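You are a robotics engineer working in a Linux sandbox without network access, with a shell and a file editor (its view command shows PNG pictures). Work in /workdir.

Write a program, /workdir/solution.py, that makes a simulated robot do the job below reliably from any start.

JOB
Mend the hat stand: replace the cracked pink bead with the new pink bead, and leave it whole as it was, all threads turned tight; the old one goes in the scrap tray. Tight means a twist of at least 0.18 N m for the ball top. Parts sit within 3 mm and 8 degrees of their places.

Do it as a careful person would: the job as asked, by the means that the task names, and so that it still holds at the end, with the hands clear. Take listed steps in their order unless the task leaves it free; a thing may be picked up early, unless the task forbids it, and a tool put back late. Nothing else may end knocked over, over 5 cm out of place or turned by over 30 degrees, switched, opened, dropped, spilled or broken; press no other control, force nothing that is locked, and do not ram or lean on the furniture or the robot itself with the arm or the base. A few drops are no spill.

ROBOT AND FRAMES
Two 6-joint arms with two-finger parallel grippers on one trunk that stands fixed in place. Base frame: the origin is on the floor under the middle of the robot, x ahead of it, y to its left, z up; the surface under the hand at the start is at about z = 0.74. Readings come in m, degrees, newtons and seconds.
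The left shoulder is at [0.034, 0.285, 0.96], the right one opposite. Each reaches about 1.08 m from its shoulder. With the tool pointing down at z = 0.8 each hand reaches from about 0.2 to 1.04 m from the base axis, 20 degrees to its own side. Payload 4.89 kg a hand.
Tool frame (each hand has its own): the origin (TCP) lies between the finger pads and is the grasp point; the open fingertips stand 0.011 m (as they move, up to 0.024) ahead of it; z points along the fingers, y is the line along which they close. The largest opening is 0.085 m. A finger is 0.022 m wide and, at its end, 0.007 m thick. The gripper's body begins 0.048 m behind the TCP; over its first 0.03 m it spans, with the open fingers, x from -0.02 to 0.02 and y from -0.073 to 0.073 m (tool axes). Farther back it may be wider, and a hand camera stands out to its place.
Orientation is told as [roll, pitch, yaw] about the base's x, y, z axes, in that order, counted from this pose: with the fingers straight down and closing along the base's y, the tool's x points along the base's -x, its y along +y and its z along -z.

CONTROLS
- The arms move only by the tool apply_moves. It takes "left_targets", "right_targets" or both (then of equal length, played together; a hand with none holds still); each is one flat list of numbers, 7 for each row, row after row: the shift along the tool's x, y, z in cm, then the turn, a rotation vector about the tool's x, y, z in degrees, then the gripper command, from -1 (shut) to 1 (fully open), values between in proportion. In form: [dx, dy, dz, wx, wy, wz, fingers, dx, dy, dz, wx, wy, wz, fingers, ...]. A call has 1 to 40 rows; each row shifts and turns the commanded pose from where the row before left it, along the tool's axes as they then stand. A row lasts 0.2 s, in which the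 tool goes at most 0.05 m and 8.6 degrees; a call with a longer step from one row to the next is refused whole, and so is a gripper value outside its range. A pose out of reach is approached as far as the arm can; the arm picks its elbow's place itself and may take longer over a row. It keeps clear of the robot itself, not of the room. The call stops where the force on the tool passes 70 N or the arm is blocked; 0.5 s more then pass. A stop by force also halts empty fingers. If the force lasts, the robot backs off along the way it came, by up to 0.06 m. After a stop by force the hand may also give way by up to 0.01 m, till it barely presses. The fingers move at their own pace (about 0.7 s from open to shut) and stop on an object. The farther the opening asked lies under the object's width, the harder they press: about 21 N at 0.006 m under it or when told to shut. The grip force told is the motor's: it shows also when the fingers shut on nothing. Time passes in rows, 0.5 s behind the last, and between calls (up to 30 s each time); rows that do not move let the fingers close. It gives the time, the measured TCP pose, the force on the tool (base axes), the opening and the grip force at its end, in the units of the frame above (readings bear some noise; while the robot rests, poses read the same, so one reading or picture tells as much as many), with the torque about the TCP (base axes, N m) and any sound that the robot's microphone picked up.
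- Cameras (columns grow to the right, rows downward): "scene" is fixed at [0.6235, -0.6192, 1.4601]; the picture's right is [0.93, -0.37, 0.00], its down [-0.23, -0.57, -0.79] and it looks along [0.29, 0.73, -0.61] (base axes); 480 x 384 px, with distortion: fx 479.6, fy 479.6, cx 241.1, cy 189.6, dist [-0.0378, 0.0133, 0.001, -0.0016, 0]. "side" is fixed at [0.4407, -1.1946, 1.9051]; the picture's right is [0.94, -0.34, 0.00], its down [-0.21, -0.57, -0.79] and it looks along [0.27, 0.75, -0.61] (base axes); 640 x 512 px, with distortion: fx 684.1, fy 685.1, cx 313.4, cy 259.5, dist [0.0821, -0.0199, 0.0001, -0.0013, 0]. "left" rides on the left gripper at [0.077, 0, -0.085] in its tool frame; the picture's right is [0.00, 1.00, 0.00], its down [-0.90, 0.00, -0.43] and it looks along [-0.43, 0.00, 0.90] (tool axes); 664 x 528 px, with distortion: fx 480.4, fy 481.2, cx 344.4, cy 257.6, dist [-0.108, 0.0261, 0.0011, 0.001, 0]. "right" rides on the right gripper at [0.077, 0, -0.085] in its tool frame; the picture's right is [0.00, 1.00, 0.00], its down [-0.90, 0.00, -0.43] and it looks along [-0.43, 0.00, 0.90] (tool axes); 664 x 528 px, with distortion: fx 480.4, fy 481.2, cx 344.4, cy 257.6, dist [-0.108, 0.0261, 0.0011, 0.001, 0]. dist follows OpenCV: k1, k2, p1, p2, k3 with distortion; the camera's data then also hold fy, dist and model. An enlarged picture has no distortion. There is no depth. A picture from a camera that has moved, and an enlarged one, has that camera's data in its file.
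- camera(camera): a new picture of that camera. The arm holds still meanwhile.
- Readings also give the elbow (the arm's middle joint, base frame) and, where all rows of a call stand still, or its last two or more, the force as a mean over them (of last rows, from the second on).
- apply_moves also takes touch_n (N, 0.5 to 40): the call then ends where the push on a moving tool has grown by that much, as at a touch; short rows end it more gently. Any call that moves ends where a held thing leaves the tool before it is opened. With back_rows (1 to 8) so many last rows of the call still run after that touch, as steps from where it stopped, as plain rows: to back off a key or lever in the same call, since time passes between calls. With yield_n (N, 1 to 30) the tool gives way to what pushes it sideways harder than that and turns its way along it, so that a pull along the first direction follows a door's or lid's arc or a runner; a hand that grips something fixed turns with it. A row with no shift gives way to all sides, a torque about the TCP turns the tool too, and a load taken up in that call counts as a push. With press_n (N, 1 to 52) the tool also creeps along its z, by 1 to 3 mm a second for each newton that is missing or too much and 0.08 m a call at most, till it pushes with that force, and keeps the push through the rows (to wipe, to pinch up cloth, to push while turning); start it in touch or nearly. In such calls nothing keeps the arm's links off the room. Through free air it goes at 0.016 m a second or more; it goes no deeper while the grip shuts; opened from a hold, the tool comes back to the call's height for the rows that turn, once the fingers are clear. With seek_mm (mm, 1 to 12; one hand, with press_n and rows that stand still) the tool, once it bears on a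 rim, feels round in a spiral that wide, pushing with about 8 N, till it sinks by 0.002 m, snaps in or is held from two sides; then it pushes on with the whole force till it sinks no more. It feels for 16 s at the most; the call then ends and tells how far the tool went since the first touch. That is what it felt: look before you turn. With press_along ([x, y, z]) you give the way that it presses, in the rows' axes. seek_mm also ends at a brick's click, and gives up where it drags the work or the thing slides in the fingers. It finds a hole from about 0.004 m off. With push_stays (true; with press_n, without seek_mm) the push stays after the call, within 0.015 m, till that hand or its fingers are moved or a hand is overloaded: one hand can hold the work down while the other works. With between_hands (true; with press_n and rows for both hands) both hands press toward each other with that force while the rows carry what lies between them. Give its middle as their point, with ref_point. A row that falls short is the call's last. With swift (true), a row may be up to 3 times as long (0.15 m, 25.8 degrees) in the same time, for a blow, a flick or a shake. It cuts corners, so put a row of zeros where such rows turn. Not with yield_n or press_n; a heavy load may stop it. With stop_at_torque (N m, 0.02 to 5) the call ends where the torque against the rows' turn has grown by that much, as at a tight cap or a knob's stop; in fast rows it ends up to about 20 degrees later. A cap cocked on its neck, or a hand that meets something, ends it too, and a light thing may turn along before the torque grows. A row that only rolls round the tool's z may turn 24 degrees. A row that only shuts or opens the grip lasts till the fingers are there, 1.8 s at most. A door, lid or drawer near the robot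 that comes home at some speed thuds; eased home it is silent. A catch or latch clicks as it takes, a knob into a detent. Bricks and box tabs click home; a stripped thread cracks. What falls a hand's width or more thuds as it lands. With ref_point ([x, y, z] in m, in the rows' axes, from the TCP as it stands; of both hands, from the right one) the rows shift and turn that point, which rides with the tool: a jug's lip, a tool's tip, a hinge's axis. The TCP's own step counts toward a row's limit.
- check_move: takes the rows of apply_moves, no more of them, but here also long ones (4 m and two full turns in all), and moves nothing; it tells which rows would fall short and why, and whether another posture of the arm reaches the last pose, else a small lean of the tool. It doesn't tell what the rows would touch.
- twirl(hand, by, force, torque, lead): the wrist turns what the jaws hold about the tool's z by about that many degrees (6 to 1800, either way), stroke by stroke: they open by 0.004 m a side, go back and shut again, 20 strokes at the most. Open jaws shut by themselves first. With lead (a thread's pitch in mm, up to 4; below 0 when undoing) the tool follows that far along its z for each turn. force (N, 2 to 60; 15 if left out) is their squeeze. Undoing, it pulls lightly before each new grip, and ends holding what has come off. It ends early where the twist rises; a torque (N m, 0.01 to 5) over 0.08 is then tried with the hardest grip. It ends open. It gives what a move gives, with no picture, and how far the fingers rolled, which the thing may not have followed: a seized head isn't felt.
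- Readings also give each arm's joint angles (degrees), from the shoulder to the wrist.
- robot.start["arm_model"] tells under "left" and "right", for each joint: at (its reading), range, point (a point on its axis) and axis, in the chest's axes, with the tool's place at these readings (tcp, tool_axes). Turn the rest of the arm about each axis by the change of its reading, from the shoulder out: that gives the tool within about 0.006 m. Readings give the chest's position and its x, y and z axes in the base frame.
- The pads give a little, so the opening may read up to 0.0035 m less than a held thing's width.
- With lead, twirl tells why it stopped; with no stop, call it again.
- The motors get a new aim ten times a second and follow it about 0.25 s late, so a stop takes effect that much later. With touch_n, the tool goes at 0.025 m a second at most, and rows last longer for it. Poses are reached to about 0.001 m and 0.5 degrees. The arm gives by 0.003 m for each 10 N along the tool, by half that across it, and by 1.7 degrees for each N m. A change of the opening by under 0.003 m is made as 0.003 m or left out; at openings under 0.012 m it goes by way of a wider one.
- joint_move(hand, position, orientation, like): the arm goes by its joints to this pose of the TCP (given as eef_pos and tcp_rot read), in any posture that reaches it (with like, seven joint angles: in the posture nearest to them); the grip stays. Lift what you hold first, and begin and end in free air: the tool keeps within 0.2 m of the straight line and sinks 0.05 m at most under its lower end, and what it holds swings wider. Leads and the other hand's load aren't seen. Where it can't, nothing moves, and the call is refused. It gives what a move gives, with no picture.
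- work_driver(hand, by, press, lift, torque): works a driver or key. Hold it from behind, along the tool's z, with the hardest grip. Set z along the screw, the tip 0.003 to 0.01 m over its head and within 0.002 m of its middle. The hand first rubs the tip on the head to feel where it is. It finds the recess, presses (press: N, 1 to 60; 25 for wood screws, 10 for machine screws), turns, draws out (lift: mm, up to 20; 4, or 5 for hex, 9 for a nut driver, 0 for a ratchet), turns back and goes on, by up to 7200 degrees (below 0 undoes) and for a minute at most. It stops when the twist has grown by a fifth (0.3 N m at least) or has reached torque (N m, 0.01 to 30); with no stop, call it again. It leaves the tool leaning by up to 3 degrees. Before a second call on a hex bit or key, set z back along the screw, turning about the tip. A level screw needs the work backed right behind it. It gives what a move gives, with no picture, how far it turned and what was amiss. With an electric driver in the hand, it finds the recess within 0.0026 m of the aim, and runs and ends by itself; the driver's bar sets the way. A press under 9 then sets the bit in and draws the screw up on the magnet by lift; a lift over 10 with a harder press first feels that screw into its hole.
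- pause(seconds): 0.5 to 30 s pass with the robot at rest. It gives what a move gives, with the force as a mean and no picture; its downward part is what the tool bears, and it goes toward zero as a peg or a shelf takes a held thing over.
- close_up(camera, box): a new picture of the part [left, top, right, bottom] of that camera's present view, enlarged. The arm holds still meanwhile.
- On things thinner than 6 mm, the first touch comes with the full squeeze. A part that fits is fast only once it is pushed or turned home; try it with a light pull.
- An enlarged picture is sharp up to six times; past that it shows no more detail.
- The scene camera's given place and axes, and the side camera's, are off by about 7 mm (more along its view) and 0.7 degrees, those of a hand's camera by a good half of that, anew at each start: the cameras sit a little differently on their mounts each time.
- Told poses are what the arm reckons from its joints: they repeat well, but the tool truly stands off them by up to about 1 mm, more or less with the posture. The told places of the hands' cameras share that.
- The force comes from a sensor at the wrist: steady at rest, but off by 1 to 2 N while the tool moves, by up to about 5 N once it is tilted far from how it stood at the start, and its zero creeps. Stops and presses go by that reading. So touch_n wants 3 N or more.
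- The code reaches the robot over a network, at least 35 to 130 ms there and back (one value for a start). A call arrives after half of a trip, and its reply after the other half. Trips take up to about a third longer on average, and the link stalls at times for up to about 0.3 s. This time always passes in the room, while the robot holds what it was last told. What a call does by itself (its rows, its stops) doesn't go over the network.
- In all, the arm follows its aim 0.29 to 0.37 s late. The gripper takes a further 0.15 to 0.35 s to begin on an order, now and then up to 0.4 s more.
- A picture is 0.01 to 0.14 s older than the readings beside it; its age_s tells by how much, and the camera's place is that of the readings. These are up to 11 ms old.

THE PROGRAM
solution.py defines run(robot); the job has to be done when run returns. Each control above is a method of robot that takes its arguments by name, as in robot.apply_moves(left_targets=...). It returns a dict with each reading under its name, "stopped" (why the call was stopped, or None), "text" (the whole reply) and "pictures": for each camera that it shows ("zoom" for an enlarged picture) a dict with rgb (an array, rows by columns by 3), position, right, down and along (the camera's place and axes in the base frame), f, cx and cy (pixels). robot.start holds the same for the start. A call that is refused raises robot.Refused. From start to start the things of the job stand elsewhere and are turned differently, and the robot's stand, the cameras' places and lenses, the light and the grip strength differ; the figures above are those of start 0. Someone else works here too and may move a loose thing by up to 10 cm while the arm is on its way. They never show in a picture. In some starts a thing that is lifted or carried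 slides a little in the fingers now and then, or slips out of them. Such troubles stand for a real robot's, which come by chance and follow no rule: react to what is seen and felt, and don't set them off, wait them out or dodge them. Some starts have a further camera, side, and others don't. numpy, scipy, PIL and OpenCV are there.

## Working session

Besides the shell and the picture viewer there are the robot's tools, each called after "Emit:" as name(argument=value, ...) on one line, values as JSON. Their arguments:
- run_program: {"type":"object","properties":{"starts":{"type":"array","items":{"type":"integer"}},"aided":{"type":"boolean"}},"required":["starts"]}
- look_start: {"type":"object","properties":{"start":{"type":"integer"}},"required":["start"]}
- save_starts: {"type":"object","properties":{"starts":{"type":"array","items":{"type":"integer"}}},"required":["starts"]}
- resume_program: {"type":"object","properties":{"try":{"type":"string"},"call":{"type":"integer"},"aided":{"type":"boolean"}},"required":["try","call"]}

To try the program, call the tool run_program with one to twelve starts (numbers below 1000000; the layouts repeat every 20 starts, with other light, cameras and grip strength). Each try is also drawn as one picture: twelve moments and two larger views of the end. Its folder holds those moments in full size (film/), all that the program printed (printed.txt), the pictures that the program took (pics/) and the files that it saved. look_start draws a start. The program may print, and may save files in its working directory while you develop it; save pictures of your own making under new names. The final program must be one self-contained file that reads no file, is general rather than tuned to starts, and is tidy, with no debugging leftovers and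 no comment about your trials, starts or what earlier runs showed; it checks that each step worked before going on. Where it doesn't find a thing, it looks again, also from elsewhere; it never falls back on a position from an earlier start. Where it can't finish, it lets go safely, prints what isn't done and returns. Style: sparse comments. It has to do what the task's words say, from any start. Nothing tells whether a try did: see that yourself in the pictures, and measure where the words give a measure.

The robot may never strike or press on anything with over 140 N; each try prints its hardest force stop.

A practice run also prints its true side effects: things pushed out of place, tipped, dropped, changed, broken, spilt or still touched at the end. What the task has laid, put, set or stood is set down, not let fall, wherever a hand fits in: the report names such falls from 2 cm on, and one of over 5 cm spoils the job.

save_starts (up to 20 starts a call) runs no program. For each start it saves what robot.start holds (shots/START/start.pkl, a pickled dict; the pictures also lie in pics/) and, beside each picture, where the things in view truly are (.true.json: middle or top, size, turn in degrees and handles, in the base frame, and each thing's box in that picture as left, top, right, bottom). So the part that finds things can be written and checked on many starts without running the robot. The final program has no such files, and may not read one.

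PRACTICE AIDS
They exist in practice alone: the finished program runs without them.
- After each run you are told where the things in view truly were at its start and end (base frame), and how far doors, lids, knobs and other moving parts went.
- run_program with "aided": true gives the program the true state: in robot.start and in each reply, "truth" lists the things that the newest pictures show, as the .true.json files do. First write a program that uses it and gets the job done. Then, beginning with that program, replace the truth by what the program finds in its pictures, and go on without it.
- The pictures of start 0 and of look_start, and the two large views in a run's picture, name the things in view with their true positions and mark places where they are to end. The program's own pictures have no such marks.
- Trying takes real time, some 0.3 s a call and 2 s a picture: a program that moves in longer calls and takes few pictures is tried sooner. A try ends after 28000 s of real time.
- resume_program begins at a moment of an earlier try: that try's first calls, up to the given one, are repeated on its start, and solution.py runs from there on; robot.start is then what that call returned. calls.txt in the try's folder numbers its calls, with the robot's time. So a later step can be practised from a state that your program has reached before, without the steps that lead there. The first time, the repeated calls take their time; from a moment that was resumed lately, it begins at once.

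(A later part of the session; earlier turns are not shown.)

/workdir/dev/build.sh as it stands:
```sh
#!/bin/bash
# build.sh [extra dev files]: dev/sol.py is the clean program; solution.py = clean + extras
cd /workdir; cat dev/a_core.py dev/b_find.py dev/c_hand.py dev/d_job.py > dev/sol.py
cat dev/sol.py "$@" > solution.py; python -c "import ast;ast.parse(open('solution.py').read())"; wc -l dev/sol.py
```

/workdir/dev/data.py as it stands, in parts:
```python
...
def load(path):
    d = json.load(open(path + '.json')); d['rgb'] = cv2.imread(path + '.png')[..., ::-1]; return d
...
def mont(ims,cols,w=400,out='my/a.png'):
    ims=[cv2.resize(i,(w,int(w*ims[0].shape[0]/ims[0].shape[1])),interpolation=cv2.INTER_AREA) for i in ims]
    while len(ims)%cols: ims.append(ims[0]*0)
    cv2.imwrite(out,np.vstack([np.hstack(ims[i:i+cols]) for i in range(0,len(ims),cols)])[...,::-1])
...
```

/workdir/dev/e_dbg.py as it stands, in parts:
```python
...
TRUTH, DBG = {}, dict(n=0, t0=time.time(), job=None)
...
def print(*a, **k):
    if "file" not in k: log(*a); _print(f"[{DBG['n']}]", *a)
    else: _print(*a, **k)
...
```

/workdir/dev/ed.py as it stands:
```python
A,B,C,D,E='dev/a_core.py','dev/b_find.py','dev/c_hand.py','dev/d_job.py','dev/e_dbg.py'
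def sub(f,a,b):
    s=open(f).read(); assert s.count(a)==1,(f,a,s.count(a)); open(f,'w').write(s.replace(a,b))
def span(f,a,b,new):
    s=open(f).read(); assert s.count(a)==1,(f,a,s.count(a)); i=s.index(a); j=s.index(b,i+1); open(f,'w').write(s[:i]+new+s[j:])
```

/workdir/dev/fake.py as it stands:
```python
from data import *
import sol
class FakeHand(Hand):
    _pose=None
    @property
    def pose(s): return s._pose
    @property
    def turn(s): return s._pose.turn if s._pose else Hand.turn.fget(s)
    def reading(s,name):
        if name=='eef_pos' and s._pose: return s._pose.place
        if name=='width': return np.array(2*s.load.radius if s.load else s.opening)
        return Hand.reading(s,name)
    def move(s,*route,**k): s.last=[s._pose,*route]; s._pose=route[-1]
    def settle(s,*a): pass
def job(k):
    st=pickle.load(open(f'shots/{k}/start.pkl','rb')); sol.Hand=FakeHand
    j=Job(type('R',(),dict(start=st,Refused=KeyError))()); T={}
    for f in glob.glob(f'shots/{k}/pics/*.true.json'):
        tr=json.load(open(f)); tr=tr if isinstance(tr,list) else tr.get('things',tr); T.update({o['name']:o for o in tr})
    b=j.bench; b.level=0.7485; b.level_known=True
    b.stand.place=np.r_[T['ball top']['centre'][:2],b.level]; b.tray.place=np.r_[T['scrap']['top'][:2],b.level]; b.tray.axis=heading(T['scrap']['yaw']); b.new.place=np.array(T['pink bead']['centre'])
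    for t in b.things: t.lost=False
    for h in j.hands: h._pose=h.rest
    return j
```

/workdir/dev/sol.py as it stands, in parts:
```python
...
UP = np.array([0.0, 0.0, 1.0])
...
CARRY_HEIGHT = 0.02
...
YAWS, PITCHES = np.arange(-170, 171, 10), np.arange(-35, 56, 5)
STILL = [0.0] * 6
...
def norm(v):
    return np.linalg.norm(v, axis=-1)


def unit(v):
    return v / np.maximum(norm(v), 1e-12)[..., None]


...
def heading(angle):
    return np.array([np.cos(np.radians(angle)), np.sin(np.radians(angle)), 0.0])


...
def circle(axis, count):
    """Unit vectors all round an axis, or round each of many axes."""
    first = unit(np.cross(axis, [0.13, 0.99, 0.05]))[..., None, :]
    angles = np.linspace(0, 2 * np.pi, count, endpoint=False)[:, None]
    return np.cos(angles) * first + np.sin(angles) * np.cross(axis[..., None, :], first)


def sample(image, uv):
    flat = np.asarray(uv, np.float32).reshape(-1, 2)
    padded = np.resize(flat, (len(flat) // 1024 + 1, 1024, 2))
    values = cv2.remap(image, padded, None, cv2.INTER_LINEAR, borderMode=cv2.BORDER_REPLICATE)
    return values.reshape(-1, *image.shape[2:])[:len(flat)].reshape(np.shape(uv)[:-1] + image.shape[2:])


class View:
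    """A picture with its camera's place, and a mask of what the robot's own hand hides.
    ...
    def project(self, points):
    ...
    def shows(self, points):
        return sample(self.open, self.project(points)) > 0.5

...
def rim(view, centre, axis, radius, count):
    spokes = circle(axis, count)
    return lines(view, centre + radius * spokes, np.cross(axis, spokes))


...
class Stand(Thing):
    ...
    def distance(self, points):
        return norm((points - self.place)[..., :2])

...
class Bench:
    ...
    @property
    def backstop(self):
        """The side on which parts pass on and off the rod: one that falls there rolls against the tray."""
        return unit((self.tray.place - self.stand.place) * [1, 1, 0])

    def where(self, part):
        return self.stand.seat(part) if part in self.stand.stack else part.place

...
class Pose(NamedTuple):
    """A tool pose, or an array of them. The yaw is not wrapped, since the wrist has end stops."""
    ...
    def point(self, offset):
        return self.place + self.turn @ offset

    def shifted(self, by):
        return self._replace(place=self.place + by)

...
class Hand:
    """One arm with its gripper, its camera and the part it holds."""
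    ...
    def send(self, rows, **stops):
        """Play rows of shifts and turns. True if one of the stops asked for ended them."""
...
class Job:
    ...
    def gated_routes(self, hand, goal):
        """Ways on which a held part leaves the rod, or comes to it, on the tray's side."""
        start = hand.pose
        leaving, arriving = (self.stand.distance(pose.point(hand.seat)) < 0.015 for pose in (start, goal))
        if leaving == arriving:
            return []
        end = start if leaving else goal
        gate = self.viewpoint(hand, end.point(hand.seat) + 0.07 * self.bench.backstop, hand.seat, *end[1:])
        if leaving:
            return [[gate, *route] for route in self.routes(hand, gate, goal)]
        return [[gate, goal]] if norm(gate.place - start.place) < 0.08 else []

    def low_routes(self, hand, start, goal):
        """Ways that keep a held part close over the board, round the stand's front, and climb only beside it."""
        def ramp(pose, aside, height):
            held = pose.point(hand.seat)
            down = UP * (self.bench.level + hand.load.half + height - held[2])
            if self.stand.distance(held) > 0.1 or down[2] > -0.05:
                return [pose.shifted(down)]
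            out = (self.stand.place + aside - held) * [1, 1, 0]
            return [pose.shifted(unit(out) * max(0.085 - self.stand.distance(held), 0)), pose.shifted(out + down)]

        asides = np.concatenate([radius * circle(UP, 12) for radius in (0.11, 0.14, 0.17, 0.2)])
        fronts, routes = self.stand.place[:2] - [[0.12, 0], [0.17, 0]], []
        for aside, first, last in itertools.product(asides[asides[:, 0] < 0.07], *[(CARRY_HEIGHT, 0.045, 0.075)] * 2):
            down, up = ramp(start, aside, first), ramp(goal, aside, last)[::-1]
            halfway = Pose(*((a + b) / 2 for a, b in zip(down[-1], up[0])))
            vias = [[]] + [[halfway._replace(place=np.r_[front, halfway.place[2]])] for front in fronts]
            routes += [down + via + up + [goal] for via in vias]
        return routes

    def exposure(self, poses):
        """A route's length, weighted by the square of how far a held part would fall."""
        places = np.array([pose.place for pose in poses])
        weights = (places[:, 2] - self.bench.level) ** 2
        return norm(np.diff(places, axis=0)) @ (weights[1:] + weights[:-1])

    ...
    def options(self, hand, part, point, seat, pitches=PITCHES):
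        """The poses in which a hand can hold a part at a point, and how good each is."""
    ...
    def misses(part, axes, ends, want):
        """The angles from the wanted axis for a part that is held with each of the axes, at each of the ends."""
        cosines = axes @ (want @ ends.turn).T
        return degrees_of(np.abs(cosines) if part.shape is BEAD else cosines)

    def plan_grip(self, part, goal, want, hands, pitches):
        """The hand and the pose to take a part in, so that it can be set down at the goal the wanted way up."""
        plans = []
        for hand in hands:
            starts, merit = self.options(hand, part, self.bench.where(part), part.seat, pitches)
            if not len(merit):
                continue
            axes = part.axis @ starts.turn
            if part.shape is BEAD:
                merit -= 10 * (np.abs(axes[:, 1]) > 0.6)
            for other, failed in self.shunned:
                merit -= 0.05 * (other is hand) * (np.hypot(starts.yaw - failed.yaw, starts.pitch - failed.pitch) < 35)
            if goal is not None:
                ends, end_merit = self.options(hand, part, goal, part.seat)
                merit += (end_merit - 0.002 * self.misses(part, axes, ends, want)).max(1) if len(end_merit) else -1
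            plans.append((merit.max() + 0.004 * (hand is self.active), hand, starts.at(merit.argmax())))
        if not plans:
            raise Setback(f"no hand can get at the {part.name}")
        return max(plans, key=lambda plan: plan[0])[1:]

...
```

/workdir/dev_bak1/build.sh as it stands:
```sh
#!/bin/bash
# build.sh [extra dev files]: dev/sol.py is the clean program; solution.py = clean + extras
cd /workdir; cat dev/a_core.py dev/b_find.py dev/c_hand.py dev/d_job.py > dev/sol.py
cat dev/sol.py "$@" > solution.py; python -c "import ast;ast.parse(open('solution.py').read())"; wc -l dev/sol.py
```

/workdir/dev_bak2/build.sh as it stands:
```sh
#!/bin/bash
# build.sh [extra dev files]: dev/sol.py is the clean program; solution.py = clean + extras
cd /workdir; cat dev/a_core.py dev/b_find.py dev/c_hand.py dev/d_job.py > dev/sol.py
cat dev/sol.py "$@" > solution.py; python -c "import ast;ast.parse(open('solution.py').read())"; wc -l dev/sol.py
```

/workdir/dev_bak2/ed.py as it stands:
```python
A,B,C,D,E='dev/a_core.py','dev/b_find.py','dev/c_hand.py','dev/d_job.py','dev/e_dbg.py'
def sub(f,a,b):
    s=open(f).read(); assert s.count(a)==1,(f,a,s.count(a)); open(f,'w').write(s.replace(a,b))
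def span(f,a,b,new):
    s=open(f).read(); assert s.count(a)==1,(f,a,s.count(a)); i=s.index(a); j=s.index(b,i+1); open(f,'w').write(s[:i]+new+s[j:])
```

```bash
cd /workdir && python - <<'EOF'
import sys; sys.path.insert(0,'dev')
from ed import *
span(D,'''        asides = np.concatenate([radius * circle(UP, 12)''','''    def exposure(self, poses):''','''        asides = [radius * heading(angle) for radius in (0.11, 0.15, 0.2) for angle in range(80, 281, 25)]
        fronts = [self.stand.place + radius * heading(angle) for radius in (0.13, 0.19) for angle in (140, 180, 220)]
        routes = []
        for aside, first, last in itertools.product(asides, *[(CARRY_HEIGHT, 0.045, 0.075)] * 2):
            down, up = ramp(start, aside, first), ramp(goal, aside, last)[::-1]
            halfway = Pose(*((a + b) / 2 for a, b in zip(down[-1], up[0])))
            vias = [[]] + [[halfway.shifted((front - halfway.place) * [1, 1, 0])] for front in fronts]
            routes += [down + via + up + [goal] for via in vias]
        return routes

''')
sub(D,'''                merit += (end_merit - 0.002 * self.misses(part, axes, ends, want)).max(1) if len(end_merit) else -1
''','''                costs = 0.002 * self.misses(part, axes, ends, want) + 1e-5 * np.abs(starts.yaw[:, None] - ends.yaw)
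                merit += (end_merit - costs).max(1, initial=-1)
''')
EOF
dev/build.sh && python dev/t16.py && python dev/t16.py 8 11
```

```text
1589 dev/sol.py
0 open glancing, open high, length, exposure [   0.  498. 2843. 2502.] plan s 1.2
1 open glancing, open high, length, exposure [   0.  469. 2970. 2701.] plan s 2.8
2 open glancing, open high, length, exposure [   0.  281. 2639. 2555.] plan s 3.8
3 open glancing, open high, length, exposure [   0.  288. 2781. 2381.] plan s 0.8
4 open glancing, open high, length, exposure [  38.  287. 2022. 2110.] plan s 1.0
5 open glancing, open high, length, exposure [   0.  546. 3164. 2819.] plan s 4.8
6 open glancing, open high, length, exposure [   0.  326. 3089. 2715.] plan s 4.9
7 open glancing, open high, length, exposure [   0.  646. 2943. 2836.] plan s 4.0
8 open glancing, open high, length, exposure [   0.  428. 2684. 2545.] plan s 3.6
9 open glancing, open high, length, exposure [   0.  500. 3003. 2708.] plan s 2.6
10 open glancing, open high, length, exposure [   0.  609. 2783. 2949.] plan s 8.6
11 open glancing, open high, length, exposure [   0.  716. 3337. 3034.] plan s 6.9
12 open glancing, open high, length, exposure [   0.  293. 3053. 2730.] plan s 2.4
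13 open glancing, open high, length, exposure [   0.  399. 3110. 2644.] plan s 2.2
14 open glancing, open high, length, exposure [   0.  487. 3144. 2667.] plan s 2.2
15 open glancing, open high, length, exposure [   0.  277. 2711. 2480.] plan s 1.7
16 open glancing, open high, length, exposure [   0.  483. 2605. 2484.] plan s 1.4
17 open glancing, open high, length, exposure [   0.  337. 2713. 2545.] plan s 2.2
18 open glancing, open high, length, exposure [   0.  400. 2711. 2306.] plan s 0.5
19 open glancing, open high, length, exposure [   0.  465. 2992. 2666.] plan s 1.2
[   1.9   436.72 2864.79 2618.94]
   ball top left r0 b0 h186 y134 p0 | r70 b-82 h186 y134 p10 | r75 b-93 h186 y134 p10 | r150 b-130 h20 y134 p10 | r190 b140 h20 y133 p5 | r143 b102 h20 y133 p0 | r143 b102 h20 y133 p0
   teal bead left r0 b0 h186 y144 p35 | r70 b-82 h186 y144 p35 | r80 b-91 h186 y144 p35 | r110 b-105 h75 y144 p35 | r141 b-117 h20 y144 p35 | r141 b-117 h20 y144 p35
   cracked pink bead left r0 b0 h186 y-186 p35 | r70 b-82 h186 y-186 p35 | r85 b-81 h186 y-186 p35 | r110 b-80 h75 y-186 p35 | r233 b-82 h45 y-199 p35 | r233 b-82 h41 y-199 p35
   new pink bead left r213 b65 h20 y-133 p35 | r213 b65 h75 y-133 p35 | r110 b155 h75 y-126 p35 | r66 b-138 h168 y-126 p35 | r71 b-126 h168 y-126 p35
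   new pink bead left r71 b-126 h168 y-126 p35 | r70 b-82 h188 y-130 p35 | r0 b0 h188 y-126 p35
   teal bead right r141 b-117 h20 y-154 p35 | r141 b-117 h20 y-154 p35 | r110 b-105 h75 y-88 p35 | r82 b-95 h168 y-88 p35 | r71 b-88 h168 y-88 p35
   teal bead right r71 b-88 h168 y-88 p35 | r70 b-82 h188 y-88 p35 | r0 b0 h188 y-88 p35
   ball top left r143 b102 h20 y-27 p0 | r143 b102 h20 y-27 p0 | r130 b180 h48 y53 p0 | r110 b180 h75 y134 p0 | r75 b-163 h188 y134 p0 | r60 b-146 h188 y134 p0
   ball top left r60 b-146 h188 y134 p0 | r70 b-82 h188 y134 p10 | r0 b0 h188 y134 p0
8 open glancing, open high, length, exposure [   0.  428. 2684. 2545.] plan s 1.7
   ball top left r0 b0 h186 y134 p0 | r70 b-77 h186 y134 p10 | r74 b-88 h186 y134 p10 | r150 b-130 h20 y134 p10 | r190 b140 h20 y142 p5 | r142 b122 h20 y151 p0 | r142 b122 h20 y151 p0
   teal bead left r0 b0 h186 y154 p35 | r70 b-77 h186 y150 p35 | r64 b-88 h186 y150 p35 | r200 b180 h75 y150 p35 | r186 b140 h60 y161 p35 | r262 b97 h45 y172 p35 | r262 b97 h20 y172 p35
   cracked pink bead left r0 b0 h186 y154 p35 | r70 b-77 h186 y150 p35 | r140 b-77 h41 y146 p35
   new pink bead right r166 b80 h20 y-129 p35 | r166 b80 h75 y-129 p35 | r150 b180 h75 y-87 p35 | r65 b-98 h168 y-87 p35 | r71 b-87 h168 y-87 p35
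   new pink bead right r71 b-87 h168 y-87 p35 | r70 b-77 h188 y-87 p35 | r0 b0 h188 y-87 p35
   teal bead right r262 b97 h20 y-133 p45 | r262 b97 h75 y-133 p45 | r192 b139 h60 y-110 p45 | r110 b-130 h45 y-87 p45 | r75 b-97 h155 y-87 p45 | r72 b-87 h155 y-87 p45
   teal bead right r72 b-87 h155 y-87 p45 | r70 b-77 h188 y-87 p45 | r0 b-90 h188 y-87 p45
   ball top left r142 b122 h20 y-29 p0 | r142 b122 h20 y-29 p0 | r130 b180 h48 y52 p0 | r110 b180 h75 y134 p0 | r75 b-164 h188 y134 p0 | r60 b-147 h188 y134 p0
   ball top left r60 b-147 h188 y134 p0 | r70 b-77 h188 y134 p10 | r0 b0 h188 y134 p0
11 open glancing, open high, length, exposure [   0.  716. 3337. 3034.] plan s 3.3
[   0.    572.22 3010.52 2789.81]
```

```bash
cd /workdir && python - <<'EOF'
import sys; sys.path.insert(0,'dev')
from fake import *
j=job(0); h=j.hands[0]
e,m=j.options(h,j.bench.new,np.array([1.6,0,0.77]),j.bench.new.seat); print(len(m))
print(j.plan_grip(j.bench.new,np.array([1.6,0,0.77]),UP,j.hands,PITCHES)[1])
EOF
cat > dev/g_drop.py <<'EOF'

# ---- dev only: one deliberate release beside the rod
PLAN = {}
_move = Hand.move
def move(s, *route, **kw):
    job = DBG["job"]
    if not PLAN:
        rng = np.random.default_rng(int(job.robot.start["pictures"]["scene"]["rgb"].astype(int).sum()))
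        k = rng.choice(6, p=[0.25, 0.1, 0.1, 0.1, 0.15, 0.3])
        PLAN.update(name=["ball top", "teal bead", "cracked pink bead", "new pink bead", "teal bead", "ball top"][k], leaving=k < 3, r=rng.uniform(0.02, 0.06), done=False); print("PLAN", PLAN)
    if s.load and not PLAN["done"] and s.load.name == PLAN["name"]:
        a, b = (job.stand.distance(p.point(s.seat)) < 0.015 for p in (s.pose, route[-1]))
        if a != b and a == PLAN["leaving"]:
            inner, outer = (s.pose, route[0]) if a else (route[-1], route[-2] if len(route) > 1 else s.pose)
            at = Pose(*(i + (o - i) * PLAN["r"] / 0.07 for i, o in zip(inner, outer))); PLAN["done"] = True
            _move(s, *([] if a else route[:-1]), at, **kw); key = f"{s.side}_targets"
            s.readings.update(s.robot.apply_moves(**{key: [0.0] * 6 + [(s.load.opening - 0.006) / 0.0425 - 1]})); print("DROP", s.load.name, (s.held - job.stand.place) * 1000)
            return s.send([STILL])
    return _move(s, *route, **kw)
Hand.move = move
EOF
dev/build.sh dev/e_dbg.py dev/g_drop.py
```

```text
0
Pose(place=array([0.86, 0.19, 0.77]), yaw=np.float64(113.04065955259925), pitch=np.int64(35))
1589 dev/sol.py
```

Emit:
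run_program(starts=[120,122,123,128,131,134,136,137], aided=true)

```text
start 120: the program ran to its end; ended at 1045 s after 608 calls; force stops 0; side effects: none; picture: runs/033_start120/film.png
truly, at the start (base frame, m): hat stand foot middle [0.856, 0.073, 0.835], turned -97.0 degrees; white bead middle [0.856, 0.073, 0.785], turned -97.0 degrees; yellow bead middle [0.856, 0.073, 0.821], turned -97.0 degrees; pink bead middle [0.863, 0.187, 0.767], turned 68.0 degrees; teal bead middle [0.856, 0.073, 0.893], turned -97.0 degrees; ball top middle [0.856, 0.073, 0.937], turned -97.0 degrees; cracked pink bead middle [0.856, 0.073, 0.857], turned -97.0 degrees; scrap top [0.813, -0.116, 0.753], turned -90.0 degrees; scrap tray middle [0.813, -0.116, 0.761], turned -90.0 degrees
truly, at the end (base frame, m): hat stand foot middle [0.858, 0.075, 0.835], turned -102.0 degrees; white bead middle [0.858, 0.075, 0.785], turned -102.0 degrees; yellow bead middle [0.858, 0.075, 0.821], turned -102.0 degrees; pink bead middle [0.857, 0.075, 0.857], turned -168.0 degrees; teal bead middle [0.857, 0.074, 0.893], turned -85.0 degrees; ball top middle [0.858, 0.075, 0.937], turned -22.0 degrees; cracked pink bead middle [0.814, -0.117, 0.771], turned -100.0 degrees; scrap top [0.813, -0.117, 0.753], turned -90.0 degrees
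[0] PLAN {'name': 'ball top', 'leaving': False, 'r': 0.05720889602791997, 'done': False}
[276] DROP ball top [-12.  -55.7 213.3]
[277] Setback: the ball top slipped out of the fingers
[608] The hat stand is mended.
[608] end 1045 tight T 0.4

start 122: the program ran to its end; ended at 807 s after 504 calls; force stops 0; side effects: none; picture: runs/033_start122/film.png
truly, at the start (base frame, m): hat stand foot middle [0.856, -0.053, 0.835], turned -74.0 degrees; white bead middle [0.856, -0.053, 0.785], turned -74.0 degrees; yellow bead middle [0.856, -0.053, 0.821], turned -74.0 degrees; pink bead middle [0.872, 0.12, 0.767], turned -156.0 degrees; teal bead middle [0.856, -0.053, 0.893], turned -74.0 degrees; ball top middle [0.856, -0.053, 0.937], turned -74.0 degrees; cracked pink bead middle [0.856, -0.053, 0.857], turned -74.0 degrees; scrap top [0.834, -0.21, 0.753], turned -84.0 degrees; scrap tray middle [0.834, -0.21, 0.761], turned -84.0 degrees
truly, at the end (base frame, m): hat stand foot middle [0.855, -0.052, 0.835], turned -73.0 degrees; white bead middle [0.855, -0.052, 0.785], turned -73.0 degrees; yellow bead middle [0.855, -0.052, 0.821], turned -73.0 degrees; pink bead middle [0.855, -0.052, 0.857], turned -138.0 degrees; teal bead middle [0.855, -0.052, 0.893], turned -25.0 degrees; ball top middle [0.855, -0.052, 0.937], turned 31.0 degrees; cracked pink bead middle [0.834, -0.215, 0.771], turned -98.0 degrees; scrap top [0.834, -0.222, 0.753], turned -88.0 degrees
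[0] PLAN {'name': 'ball top', 'leaving': False, 'r': 0.05694049983069541, 'done': False}
[267] DROP ball top [ -8.1 -56.9 213.4]
[268] Setback: the ball top slipped out of the fingers
[504] The hat stand is mended.
[504] end 806 tight T 0.4

start 123: the program ran to its end; ended at 1404 s after 846 calls; force stops 0; side effects: none; picture: runs/033_start123/film.png
truly, at the start (base frame, m): hat stand foot middle [0.897, -0.105, 0.835], turned -82.0 degrees; white bead middle [0.897, -0.105, 0.785], turned -82.0 degrees; yellow bead middle [0.897, -0.105, 0.821], turned -82.0 degrees; pink bead middle [0.781, 0.16, 0.767], turned 150.0 degrees; teal bead middle [0.897, -0.105, 0.893], turned -82.0 degrees; ball top middle [0.897, -0.105, 0.937], turned -82.0 degrees; cracked pink bead middle [0.897, -0.105, 0.857], turned -82.0 degrees; scrap top [0.754, -0.002, 0.753], turned -178.0 degrees; scrap tray middle [0.754, -0.002, 0.761], turned -178.0 degrees
truly, at the end (base frame, m): hat stand foot middle [0.901, -0.101, 0.835], turned -86.0 degrees; white bead middle [0.902, -0.102, 0.785], turned -85.0 degrees; yellow bead middle [0.902, -0.101, 0.821], turned -87.0 degrees; pink bead middle [0.902, -0.101, 0.857], turned 102.0 degrees; teal bead middle [0.902, -0.101, 0.893], turned -115.0 degrees; ball top middle [0.901, -0.101, 0.937], turned -159.0 degrees; cracked pink bead middle [0.739, -0.002, 0.771], turned -48.0 degrees; scrap top [0.731, 0.001, 0.753], turned -178.0 degrees
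[0] PLAN {'name': 'ball top', 'leaving': False, 'r': 0.023094922564902802, 'done': False}
[411] DROP ball top [-18.8  12.9 213.7]
[415] Setback: the ball top slipped out of the fingers
[846] The hat stand is mended.
[846] end 1404 tight T 0.4

start 128: the program ran to its end; ended at 697 s after 411 calls; force stops 0; side effects: none; picture: runs/033_start128/film.png
truly, at the start (base frame, m): hat stand foot middle [0.848, 0.05, 0.835], turned -62.0 degrees; white bead middle [0.848, 0.05, 0.785], turned -62.0 degrees; yellow bead middle [0.848, 0.05, 0.821], turned -62.0 degrees; pink bead middle [0.939, 0.243, 0.767], turned 67.0 degrees; teal bead middle [0.848, 0.05, 0.893], turned -62.0 degrees; ball top middle [0.848, 0.05, 0.937], turned -62.0 degrees; cracked pink bead middle [0.848, 0.05, 0.857], turned -62.0 degrees; scrap top [0.879, -0.181, 0.753], turned -89.0 degrees; scrap tray middle [0.879, -0.181, 0.761], turned -89.0 degrees
truly, at the end (base frame, m): hat stand foot middle [0.849, 0.051, 0.835], turned -64.0 degrees; white bead middle [0.849, 0.051, 0.785], turned -64.0 degrees; yellow bead middle [0.849, 0.051, 0.821], turned -64.0 degrees; pink bead middle [0.849, 0.05, 0.857], turned 135.0 degrees; teal bead middle [0.849, 0.051, 0.893], turned 13.0 degrees; ball top middle [0.849, 0.051, 0.937], turned 66.0 degrees; cracked pink bead middle [0.876, -0.192, 0.771], turned -71.0 degrees; scrap top [0.879, -0.17, 0.753], turned -90.0 degrees
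[0] PLAN {'name': 'teal bead', 'leaving': True, 'r': 0.045749845078126766, 'done': False}
[149] DROP teal bead [  4.8 -45.7 203.5]
[150] Setback: the teal bead slipped out of the fingers
[411] The hat stand is mended.
[411] end 697 tight T 0.41

start 131: the program ran to its end; ended at 457 s after 296 calls; force stops 0; side effects: hs teal on the floor; picture: runs/033_start131/film.png
truly, at the start (base frame, m): hat stand foot middle [0.844, 0.053, 0.835], turned -75.0 degrees; white bead middle [0.844, 0.053, 0.785], turned -75.0 degrees; yellow bead middle [0.844, 0.053, 0.821], turned -75.0 degrees; pink bead middle [0.873, 0.216, 0.767], turned 104.0 degrees; teal bead middle [0.844, 0.053, 0.893], turned -75.0 degrees; ball top middle [0.844, 0.053, 0.937], turned -75.0 degrees; cracked pink bead middle [0.844, 0.053, 0.857], turned -75.0 degrees; scrap top [0.876, -0.083, 0.753], turned -149.0 degrees
truly, at the end (base frame, m): hat stand foot middle [0.843, 0.053, 0.835], turned -75.0 degrees; white bead middle [0.843, 0.053, 0.785], turned -77.0 degrees; yellow bead middle [0.843, 0.053, 0.821], turned -76.0 degrees; pink bead middle [0.873, 0.216, 0.767], turned 104.0 degrees; teal bead middle [0.151, -0.675, 0.018], turned -92.0 degrees; ball top middle [0.766, 0.17, 0.775], turned -162.0 degrees; cracked pink bead middle [0.843, 0.053, 0.857], turned -76.0 degrees; scrap top [0.876, -0.083, 0.753], turned -149.0 degrees
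[0] PLAN {'name': 'teal bead', 'leaving': True, 'r': 0.047581035860251406, 'done': False}
[156] DROP teal bead [  9.8 -46.4 203.4]
[157] Setback: the teal bead slipped out of the fingers
[192] Setback: cannot see the teal bead
[226] Setback: cannot see the teal bead
[260] Setback: cannot see the teal bead
[294] Setback: cannot see the teal bead
[296] Not done: the cracked bead is not in the scrap tray; the new bead is not on the stand; the teal bead is not in its place; the ball top is not screwed back on
[296] end 457 tight T None

start 134: the program ran to its end; ended at 383 s after 242 calls; force stops 0; side effects: none; picture: runs/033_start134/film.png
truly, at the start (base frame, m): hat stand foot middle [0.876, 0.102, 0.835], turned -83.0 degrees; white bead middle [0.876, 0.102, 0.785], turned -83.0 degrees; yellow bead middle [0.876, 0.102, 0.821], turned -83.0 degrees; pink bead middle [0.787, 0.253, 0.767], turned -176.0 degrees; teal bead middle [0.876, 0.102, 0.893], turned -83.0 degrees; ball top middle [0.876, 0.102, 0.937], turned -83.0 degrees; cracked pink bead middle [0.876, 0.102, 0.857], turned -83.0 degrees; scrap top [0.857, -0.056, 0.753], turned -94.0 degrees
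truly, at the end (base frame, m): hat stand foot middle [0.876, 0.102, 0.835], turned -82.0 degrees; white bead middle [0.876, 0.102, 0.785], turned -82.0 degrees; yellow bead middle [0.876, 0.102, 0.821], turned -82.0 degrees; pink bead middle [0.787, 0.253, 0.767], turned -176.0 degrees; teal bead middle [0.876, 0.102, 0.893], turned -82.0 degrees; ball top middle [1.092, -0.117, 0.775], turned -78.0 degrees; cracked pink bead middle [0.876, 0.102, 0.857], turned -82.0 degrees; scrap top [0.857, -0.056, 0.753], turned -94.0 degrees
[0] PLAN {'name': 'ball top', 'leaving': True, 'r': 0.051456840980111995, 'done': False}
[129] DROP ball top [ -6.1 -51.5 211.4]
[130] Setback: the ball top slipped out of the fingers
[166] Setback: cannot see the ball top
[200] Setback: cannot see the ball top
[234] Setback: cannot see the ball top
Traceback (most recent call last):
  File "solution.py", line 1665, in run
    try: job.run()
         ~~~~~~~^^
  File "solution.py", line 1578, in run
    if self.attempt(step):
       ~~~~~~~~~~~~^^^^^^
  File "solution.py", line 1651, in attempt
    r = _att(s, action)
  File "solution.py", line 1565, in attempt
    action()
    ~~~~~~^^
  File "solution.py", line 1624, in g
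    r = f(s, *a, **k)
  File "solution.py", line 1189, in find_missing
    self.bench.seek(seen)
    ~~~~~~~~~~~~~~~^^^^^^
  File "solution.py", line 1624, in g
    r = f(s, *a, **k)
  File "solution.py", line 647, in seek
    self.put(thing, found)
    ~~~~~~~~^^^^^^^^^^^^^^
  File "solution.py", line 1624, in g
    r = f(s, *a, **k)
  File "solution.py", line 618, in put
    if thing is self.ball and norm(found.place - thing.place) > 0.008:
                                   ~~~~~~~~~~~~^~~~~~~~~~~~~
TypeError: unsupported operand type(s) for -: 'float' and 'NoneType'
[242] end 382 tight T None

start 136: the program ran to its end; ended at 192 s after 134 calls; force stops 0; side effects: none; picture: runs/033_start136/film.png
truly, at the start (base frame, m): hat stand foot middle [0.908, 0.192, 0.835], turned -102.0 degrees; white bead middle [0.908, 0.192, 0.785], turned -102.0 degrees; yellow bead middle [0.908, 0.192, 0.821], turned -102.0 degrees; pink bead middle [0.989, 0.302, 0.767], turned 135.0 degrees; teal bead middle [0.908, 0.192, 0.893], turned -102.0 degrees; ball top middle [0.908, 0.192, 0.937], turned -102.0 degrees; cracked pink bead middle [0.908, 0.192, 0.857], turned -102.0 degrees; scrap top [0.865, -0.043, 0.753], turned -97.0 degrees
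truly, at the end (base frame, m): hat stand foot middle [0.908, 0.192, 0.835], turned -101.0 degrees; white bead middle [0.908, 0.192, 0.785], turned -101.0 degrees; yellow bead middle [0.908, 0.193, 0.821], turned -101.0 degrees; pink bead middle [0.989, 0.302, 0.767], turned 135.0 degrees; teal bead middle [0.908, 0.192, 0.893], turned -100.0 degrees; ball top middle [0.879, 0.053, 0.775], turned -152.0 degrees; cracked pink bead middle [0.908, 0.192, 0.857], turned -100.0 degrees; scrap top [0.865, -0.043, 0.753], turned -97.0 degrees
[0] PLAN {'name': 'ball top', 'leaving': True, 'r': 0.03753548933901489, 'done': False}
[127] DROP ball top [ -7.8 -36.8 210.3]
[128] Setback: the ball top slipped out of the fingers
Traceback (most recent call last):
  File "solution.py", line 1665, in run
    try: job.run()
         ~~~~~~~^^
  File "solution.py", line 1578, in run
    if self.attempt(step):
       ~~~~~~~~~~~~^^^^^^
  File "solution.py", line 1651, in attempt
    r = _att(s, action)
  File "solution.py", line 1565, in attempt
    action()
    ~~~~~~^^
  File "solution.py", line 1624, in g
    r = f(s, *a, **k)
  File "solution.py", line 1189, in find_missing
    self.bench.seek(seen)
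    ~~~~~~~~~~~~~~~^^^^^^
  File "solution.py", line 1624, in g
    r = f(s, *a, **k)
  File "solution.py", line 647, in seek
    self.put(thing, found)
    ~~~~~~~~^^^^^^^^^^^^^^
  File "solution.py", line 1624, in g
    r = f(s, *a, **k)
  File "solution.py", line 618, in put
    if thing is self.ball and norm(found.place - thing.place) > 0.008:
                                   ~~~~~~~~~~~~^~~~~~~~~~~~~
TypeError: unsupported operand type(s) for -: 'float' and 'NoneType'
[134] end 192 tight T None

start 137: the program ran to its end; ended at 500 s after 292 calls; force stops 0; side effects: none; picture: runs/033_start137/film.png
truly, at the start (base frame, m): hat stand foot middle [0.861, -0.058, 0.835], turned -90.0 degrees; white bead middle [0.861, -0.058, 0.785], turned -90.0 degrees; yellow bead middle [0.861, -0.058, 0.821], turned -90.0 degrees; pink bead middle [0.844, 0.225, 0.767], turned -150.0 degrees; teal bead middle [0.861, -0.058, 0.893], turned -90.0 degrees; ball top middle [0.861, -0.058, 0.937], turned -90.0 degrees; cracked pink bead middle [0.861, -0.058, 0.857], turned -90.0 degrees; scrap top [0.865, -0.202, 0.753], turned -93.0 degrees; scrap tray middle [0.865, -0.202, 0.761], turned -93.0 degrees
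truly, at the end (base frame, m): hat stand foot middle [0.862, -0.057, 0.835], turned -86.0 degrees; white bead middle [0.862, -0.057, 0.785], turned -86.0 degrees; yellow bead middle [0.862, -0.057, 0.821], turned -86.0 degrees; pink bead middle [0.844, 0.225, 0.767], turned -150.0 degrees; teal bead middle [1.147, -0.039, 0.762], turned -2.0 degrees; ball top middle [0.83, -0.343, 0.775], turned 141.0 degrees; cracked pink bead middle [0.862, -0.057, 0.857], turned -86.0 degrees; scrap top [0.855, -0.22, 0.753], turned -81.0 degrees
[0] PLAN {'name': 'teal bead', 'leaving': True, 'r': 0.03415690521723472, 'done': False}
[151] DROP teal bead [  1.4 -33.9 203.6]
[152] Setback: the teal bead slipped out of the fingers
[188] Setback: cannot see the teal bead
[222] Setback: cannot see the teal bead
[256] Setback: cannot see the teal bead
[290] Setback: cannot see the teal bead
[292] Not done: the cracked bead is not in the scrap tray; the new bead is not on the stand; the teal bead is not in its place; the ball top is not screwed back on
[292] end 500 tight T None
```

```bash
cd /workdir && python - <<'EOF'
import sys; sys.path.insert(0,'dev')
from ed import *
sub(B,'''        if thing is self.ball and norm(found.place - thing.place) > 0.008:''','''        if thing is self.ball and (thing.lost or norm(found.place - thing.place) > 0.008):''')
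EOF
dev/build.sh; cat > dev/t14.py <<'EOF'
from data import *
# top-down mosaics of the table from the fixed cameras
ims=[]
for k in range(20):
    xs,ys=np.meshgrid(np.arange(1.45,0.35,-0.005),np.arange(1.1,-1.1,-0.005),indexing='ij')
    P=np.stack([xs,ys,0*xs+0.74],-1); acc=np.zeros(P.shape); n=np.zeros(P.shape[:2])
    for side in ('side','scene'):
        fs=sorted(glob.glob(f'shots/{k}/pics/*_{side}.png'))
        if not fs: continue
        v=View(load(fs[0][:-4])); uv=v.project(P); ok=v.shows(P)&(((P-v.eye)@v.axes[2])>0.1)&(n==0)
        acc+=sample(v.rgb,uv)*ok[...,None]; n+=ok
    im=(acc/np.maximum(n,1)[...,None]).astype(np.uint8)
    for x in (0.5,1.0): im[int((1.45-x)/0.005),::3]=255
    for y in (-0.6,0,0.6,0.8): im[::3,int((1.1-y)/0.005)]=255
    cv2.putText(im,str(k),(4,18),0,0.6,(255,255,0),2); ims.append(im)
mont(ims,4,400)
EOF
python dev/t14.py
```

```text
1589 dev/sol.py
```

View /workdir/my/a.png

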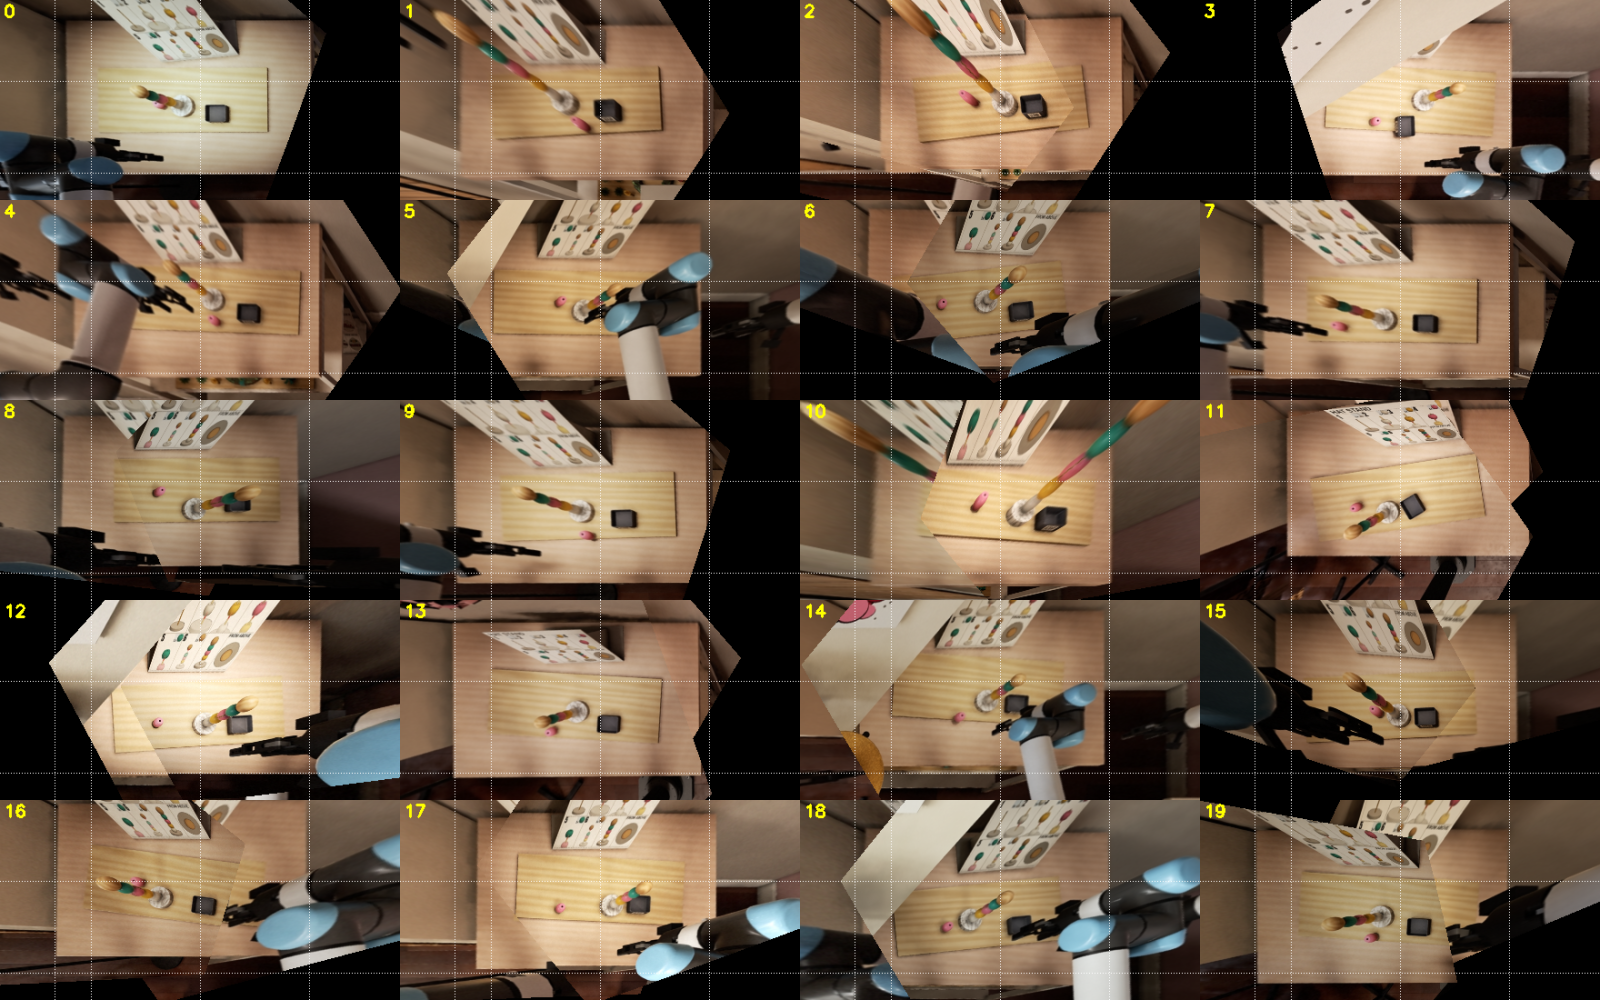

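```bash
cd /workdir && python - <<'EOF'
import sys; sys.path.insert(0,'dev')
from ed import *
span(B,'''    def backstop(self):''','''    def where(self, part):''','''    def safe_side(self):
        """Where parts pass on and off the rod, so that one that falls rolls against the tray or along the board.

        A tray close to the foot is no help, since the part would bounce off its rim.
        """
        to_tray = (self.tray.place - self.stand.place) * [1, 1, 0]
        return unit(to_tray) if norm(to_tray) > 0.17 else heading(np.copysign(102, -to_tray[1]))

''')
s=open(D).read().replace('bench.backstop','bench.safe_side').replace("or comes to it, on the tray's side.","or comes to it, on the safe side."); open(D,'w').write(s)
EOF
dev/build.sh; python dev/t16.py 2 10 11 14 15 17 | cut -c1-230 | grep -v "new pink\|teal"; for s in 120 122 123 128; do echo "== $s"; awk '/== put_ball_on/{p=1} p' runs/033_start$s/log.txt | grep -v "stroke\|route" | grep -A7 "put hat stand" | grep "put hat\|spot\|comes_off" | cut -c1-200 | head -9; done
```

```text
1593 dev/sol.py
   ball top right r0 b0 h186 y166 p0 | r70 b102 h186 y166 p5 | r78 b112 h186 y166 p5 | r110 b130 h75 y166 p5 | r141 b135 h20 y165 p0 | r141 b135 h20 y165 p0
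   cracked pink bead right r0 b0 h186 y-144 p35 | r70 b102 h186 y-144 p35 | r71 b114 h186 y-144 p35 | r110 b155 h75 y-144 p35 | r159 b-98 h45 y-144 p35 | r159 b-98 h41 y-144 p35
   ball top right r141 b135 h20 y105 p0 | r141 b135 h75 y105 p0 | r110 b130 h75 y186 p0 | r84 b127 h188 y186 p0 | r60 b122 h188 y186 p0
   ball top right r60 b122 h188 y186 p0 | r70 b102 h188 y166 p5 | r0 b0 h188 y166 p0
2 open glancing, open high, length, exposure [ 233.  903. 2781. 2529.] plan s 1.0
   ball top right r0 b0 h186 y166 p0 | r70 b102 h186 y166 p0 | r85 b103 h186 y166 p0 | r110 b105 h75 y166 p0 | r144 b110 h20 y166 p0 | r144 b110 h20 y166 p0
   cracked pink bead right r0 b0 h186 y176 p35 | r70 b102 h186 y176 p35 | r71 b114 h186 y176 p35 | r110 b155 h75 y176 p35 | r126 b-180 h60 y176 p35 | r152 b-105 h45 y176 p35 | r152 b-105 h41 y176 p35
   ball top right r144 b110 h20 y146 p0 | r60 b102 h188 y166 p0
   ball top right r60 b102 h188 y166 p0 | r70 b102 h188 y166 p0 | r0 b0 h188 y166 p0
10 open glancing, open high, length, exposure [ 233.  873. 2689. 2510.] plan s 1.6
   ball top left r0 b0 h186 y134 p0 | r70 b102 h186 y134 p0 | r142 b122 h20 y151 p0
   cracked pink bead left r0 b0 h186 y154 p35 | r70 b102 h186 y154 p35 | r71 b114 h186 y154 p35 | r110 b155 h45 y154 p35 | r187 b-179 h60 y150 p35 | r140 b-77 h75 y146 p35 | r140 b-77 h41 y146 p35
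   ball top left r142 b122 h20 y91 p0 | r142 b122 h45 y91 p0 | r150 b105 h75 y134 p0 | r85 b103 h188 y134 p0 | r60 b102 h188 y134 p0
   ball top left r60 b102 h188 y134 p0 | r70 b102 h188 y134 p0 | r0 b0 h188 y134 p0
11 open glancing, open high, length, exposure [ 233.  873. 2375. 2320.] plan s 2.9
   ball top left r0 b0 h186 y137 p0 | r70 b102 h186 y137 p0 | r85 b103 h186 y137 p0 | r110 b105 h75 y137 p0 | r247 b97 h20 y134 p0 | r247 b97 h20 y134 p0
   cracked pink bead left r0 b0 h186 y-183 p35 | r70 b102 h186 y-178 p35 | r71 b114 h186 y-178 p35 | r110 b155 h75 y-178 p35 | r126 b-180 h60 y-180 p35 | r159 b-97 h45 y-183 p35 | r159 b-97 h41 y-183 p35
   ball top left r247 b97 h20 y104 p0 | r247 b97 h20 y104 p0 | r110 b105 h75 y137 p0 | r85 b104 h188 y137 p0 | r60 b102 h188 y137 p0
   ball top left r60 b102 h188 y137 p0 | r70 b102 h188 y137 p0 | r0 b0 h188 y137 p0
14 open glancing, open high, length, exposure [ 233.  866. 2136. 2177.] plan s 0.6
   ball top right r0 b0 h186 y170 p0 | r70 b102 h186 y170 p0 | r85 b103 h186 y170 p0 | r110 b105 h75 y170 p0 | r142 b132 h20 y169 p0 | r142 b132 h20 y169 p0
   cracked pink bead right r0 b0 h186 y-150 p35 | r70 b102 h186 y-146 p35 | r71 b114 h186 y-146 p35 | r110 b155 h75 y-146 p35 | r149 b-95 h45 y-150 p35 | r149 b-95 h41 y-150 p35
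   ball top right r142 b132 h20 y29 p0 | r60 b102 h188 y170 p0
   ball top right r60 b102 h188 y170 p0 | r70 b102 h188 y170 p0 | r0 b0 h188 y170 p0
15 open glancing, open high, length, exposure [ 233.  874. 2600. 2339.] plan s 0.9
   ball top right r0 b0 h186 y166 p0 | r70 b102 h186 y170 p5 | r78 b112 h186 y170 p5 | r110 b130 h75 y170 p5 | r141 b135 h20 y164 p0 | r141 b135 h20 y164 p0
   cracked pink bead right r0 b0 h186 y-154 p35 | r70 b102 h186 y-150 p35 | r71 b114 h186 y-150 p35 | r110 b155 h75 y-150 p35 | r126 b-140 h60 y-152 p35 | r144 b-88 h45 y-154 p35 | r144 b-88 h41 y-154 p35
   ball top right r141 b135 h20 y104 p0 | r141 b135 h75 y104 p0 | r110 b130 h75 y186 p0 | r84 b127 h188 y186 p0 | r60 b122 h188 y186 p0
   ball top right r60 b122 h188 y186 p0 | r70 b102 h188 y170 p5 | r0 b0 h188 y166 p5
17 open glancing, open high, length, exposure [ 233.  919. 2839. 2475.] plan s 0.8
[ 233.33  884.65 2569.91 2391.61]
== 120
[274 t=442 r=480]   put hat stand [856.   73.3 749.8] s0.90 ax[0.0, 0.0, 1.0]  err[-0.   1.3] tilt0
[472 t=807 r=834]   put hat stand [856.2  73.5 749.9] s0.91 ax[0.0, 0.0, 1.0]  err[0.2 1.5] tilt0
[475 t=811 r=839]     spot ball top tool[-0.2 -0.   0. ] at[856.1  73.6 963.8] s0.75 tilt0.2 err[0.1 0.6 0.8] tilt0 w0.0531 F[-0.1 -0.9 -0.1]
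[479 t=817 r=853]     spot ball top tool[-0.2 -0.   0.2] at[856.6  73.2 944.6] s0.79 tilt0.2 err[0.6 0.2 0.6] tilt0 w0.0531 F[ 0.5 -0.6  0.9]
[485 t=833 r=902]   comes_off False -1.2
[488 t=836 r=905]     spot ball top tool[ 0.3  0.  -0.1] at[857.   73.2 943.4] s0.83 tilt0.0 err[0.  0.2 0.4] tilt0 w0.0696 F[ 0.1  0.  -0.3]
[491 t=839 r=908]     spot ball top tool[-0.6  0.6 -0.8] at[857.1  73.4 943.9] s0.80 tilt0.0 err[0.1 0.4 0.9] tilt0 w0.0696 F[-0.4  0.1  0.9]
[600 t=1022 r=1248]   put hat stand [859.4  74.7 749.7] s0.92 ax[0.0, 0.0, 1.0]  err[ 1.4 -0.3] tilt0
== 122
[265 t=404 r=462]   put hat stand [856.1 -53.2 748.8] s0.90 ax[0.0, 0.0, 1.0]  err[ 0.1 -0.2] tilt0
[354 t=559 r=597]   put hat stand [855.9 -53.1 748.8] s0.92 ax[0.0, 0.0, 1.0]  err[-0.1 -0.1] tilt0
[357 t=564 r=603]     spot ball top tool[-0.  -0.  -0.1] at[856.  -53.  962.4] s0.78 tilt0.2 err[ 0.   0.  -0.6] tilt0 w0.0544 F[-0.9  0.4 -1.1]
[362 t=570 r=613]     spot ball top tool[ 0.  -0.   0.1] at[855.8 -53.1 943.7] s0.71 tilt0.1 err[-0.2 -0.1 -0.3] tilt0 w0.0544 F[ 1.6  1.6 -0.8]
[369 t=588 r=663]   comes_off False -0.1
[372 t=590 r=667]     spot ball top tool[ 0.2 -0.3  0.4] at[855.3 -52.7 942.3] s0.82 tilt0.0 err[ 0.3 -0.7 -0.7] tilt0 w0.0688 F[-0.3  0.5 -0.4]
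[375 t=593 r=670]     spot ball top tool[-0.2  0.3  0.3] at[855.4 -52.7 942.1] s0.71 tilt0.0 err[ 0.4 -0.7 -0.9] tilt0 w0.0688 F[-0.6  0.5 -0.4]
[497 t=783 r=1022]   put hat stand [855.3 -52.9 748.5] s0.90 ax[0.0, 0.0, 1.0]  err[ 0.3 -0.9] tilt0
== 123
[409 t=659 r=878]   put hat stand [ 899.6 -104.5  748.8] s0.95 ax[0.0, 0.0, 1.0]  err[-0.4  0.5] tilt0
[570 t=958 r=1210]   put hat stand [ 900.3 -103.7  748.9] s0.91 ax[0.0, 0.0, 1.0]  err[0.3 0.3] tilt0
[573 t=962 r=1213]     spot ball top tool[0.4 0.1 0.4] at[ 899.6 -103.6  962.9] s0.81 tilt0.3 err[-0.4  0.4 -1.1] tilt0 w0.0542 F[ 0.3  0.4 -0.7]
[580 t=970 r=1227]     spot ball top tool[0.4 0.1 0.7] at[ 900.5 -103.9  943.3] s0.87 tilt0.1 err[ 0.5  0.1 -0.7] tilt0 w0.0542 F[-1.1 -1.8  0.4]
[585 t=981 r=1259]   comes_off False -0.4
[590 t=985 r=1264]     spot ball top tool[ 0.4 -0.1  0.1] at[ 901.2 -102.2  942.6] s0.83 tilt0.0 err[ 0.2 -0.2 -1.4] tilt0 w0.0693 F[-0.2  1.2  0.6]
[837 t=1376 r=1846]   put hat stand [ 901.5 -101.6  748.5] s0.98 ax[0.0, 0.0, 1.0]  err[ 0.5 -0.6] tilt0
== 128
[268 t=451 r=477]   put hat stand [848.5  50.9 749.5] s0.79 ax[0.0, 0.0, 1.0]  err[-0.5 -0.1] tilt0
[271 t=455 r=481]     spot ball top tool[-1.  -0.1  1.2] at[848.9  51.1 961.8] s0.69 tilt0.1 err[-0.1  0.1 -0.2] tilt0 w0.0531 F[-0.1 -0.5 -0.7]
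[278 t=464 r=493]     spot ball top tool[-0.8  0.   0.9] at[848.3  50.7 944.1] s0.75 tilt0.1 err[ 0.3 -0.3  0.1] tilt0 w0.0528 F[-0.4  0.2  0.3]
[283 t=479 r=539]   comes_off False -1.6
[287 t=482 r=543]     spot ball top tool[ 0.8  0.2 -0.5] at[849.7  50.4 943.5] s0.72 tilt0.0 err[-0.3  0.4  0.5] tilt0 w0.0696 F[-0.2  0.4 -0.4]
[290 t=486 r=546]     spot ball top tool[-0.7 -0.3  0.3] at[849.4  50.4 942.9] s0.82 tilt0.0 err[-0.6  0.4 -0.1] tilt0 w0.0696 F[-0.5  0.4  0. ]
[403 t=673 r=891]   put hat stand [847.1  50.8 749.3] s0.93 ax[0.0, 0.0, 1.0]  err[-1.9 -0.2] tilt0
```

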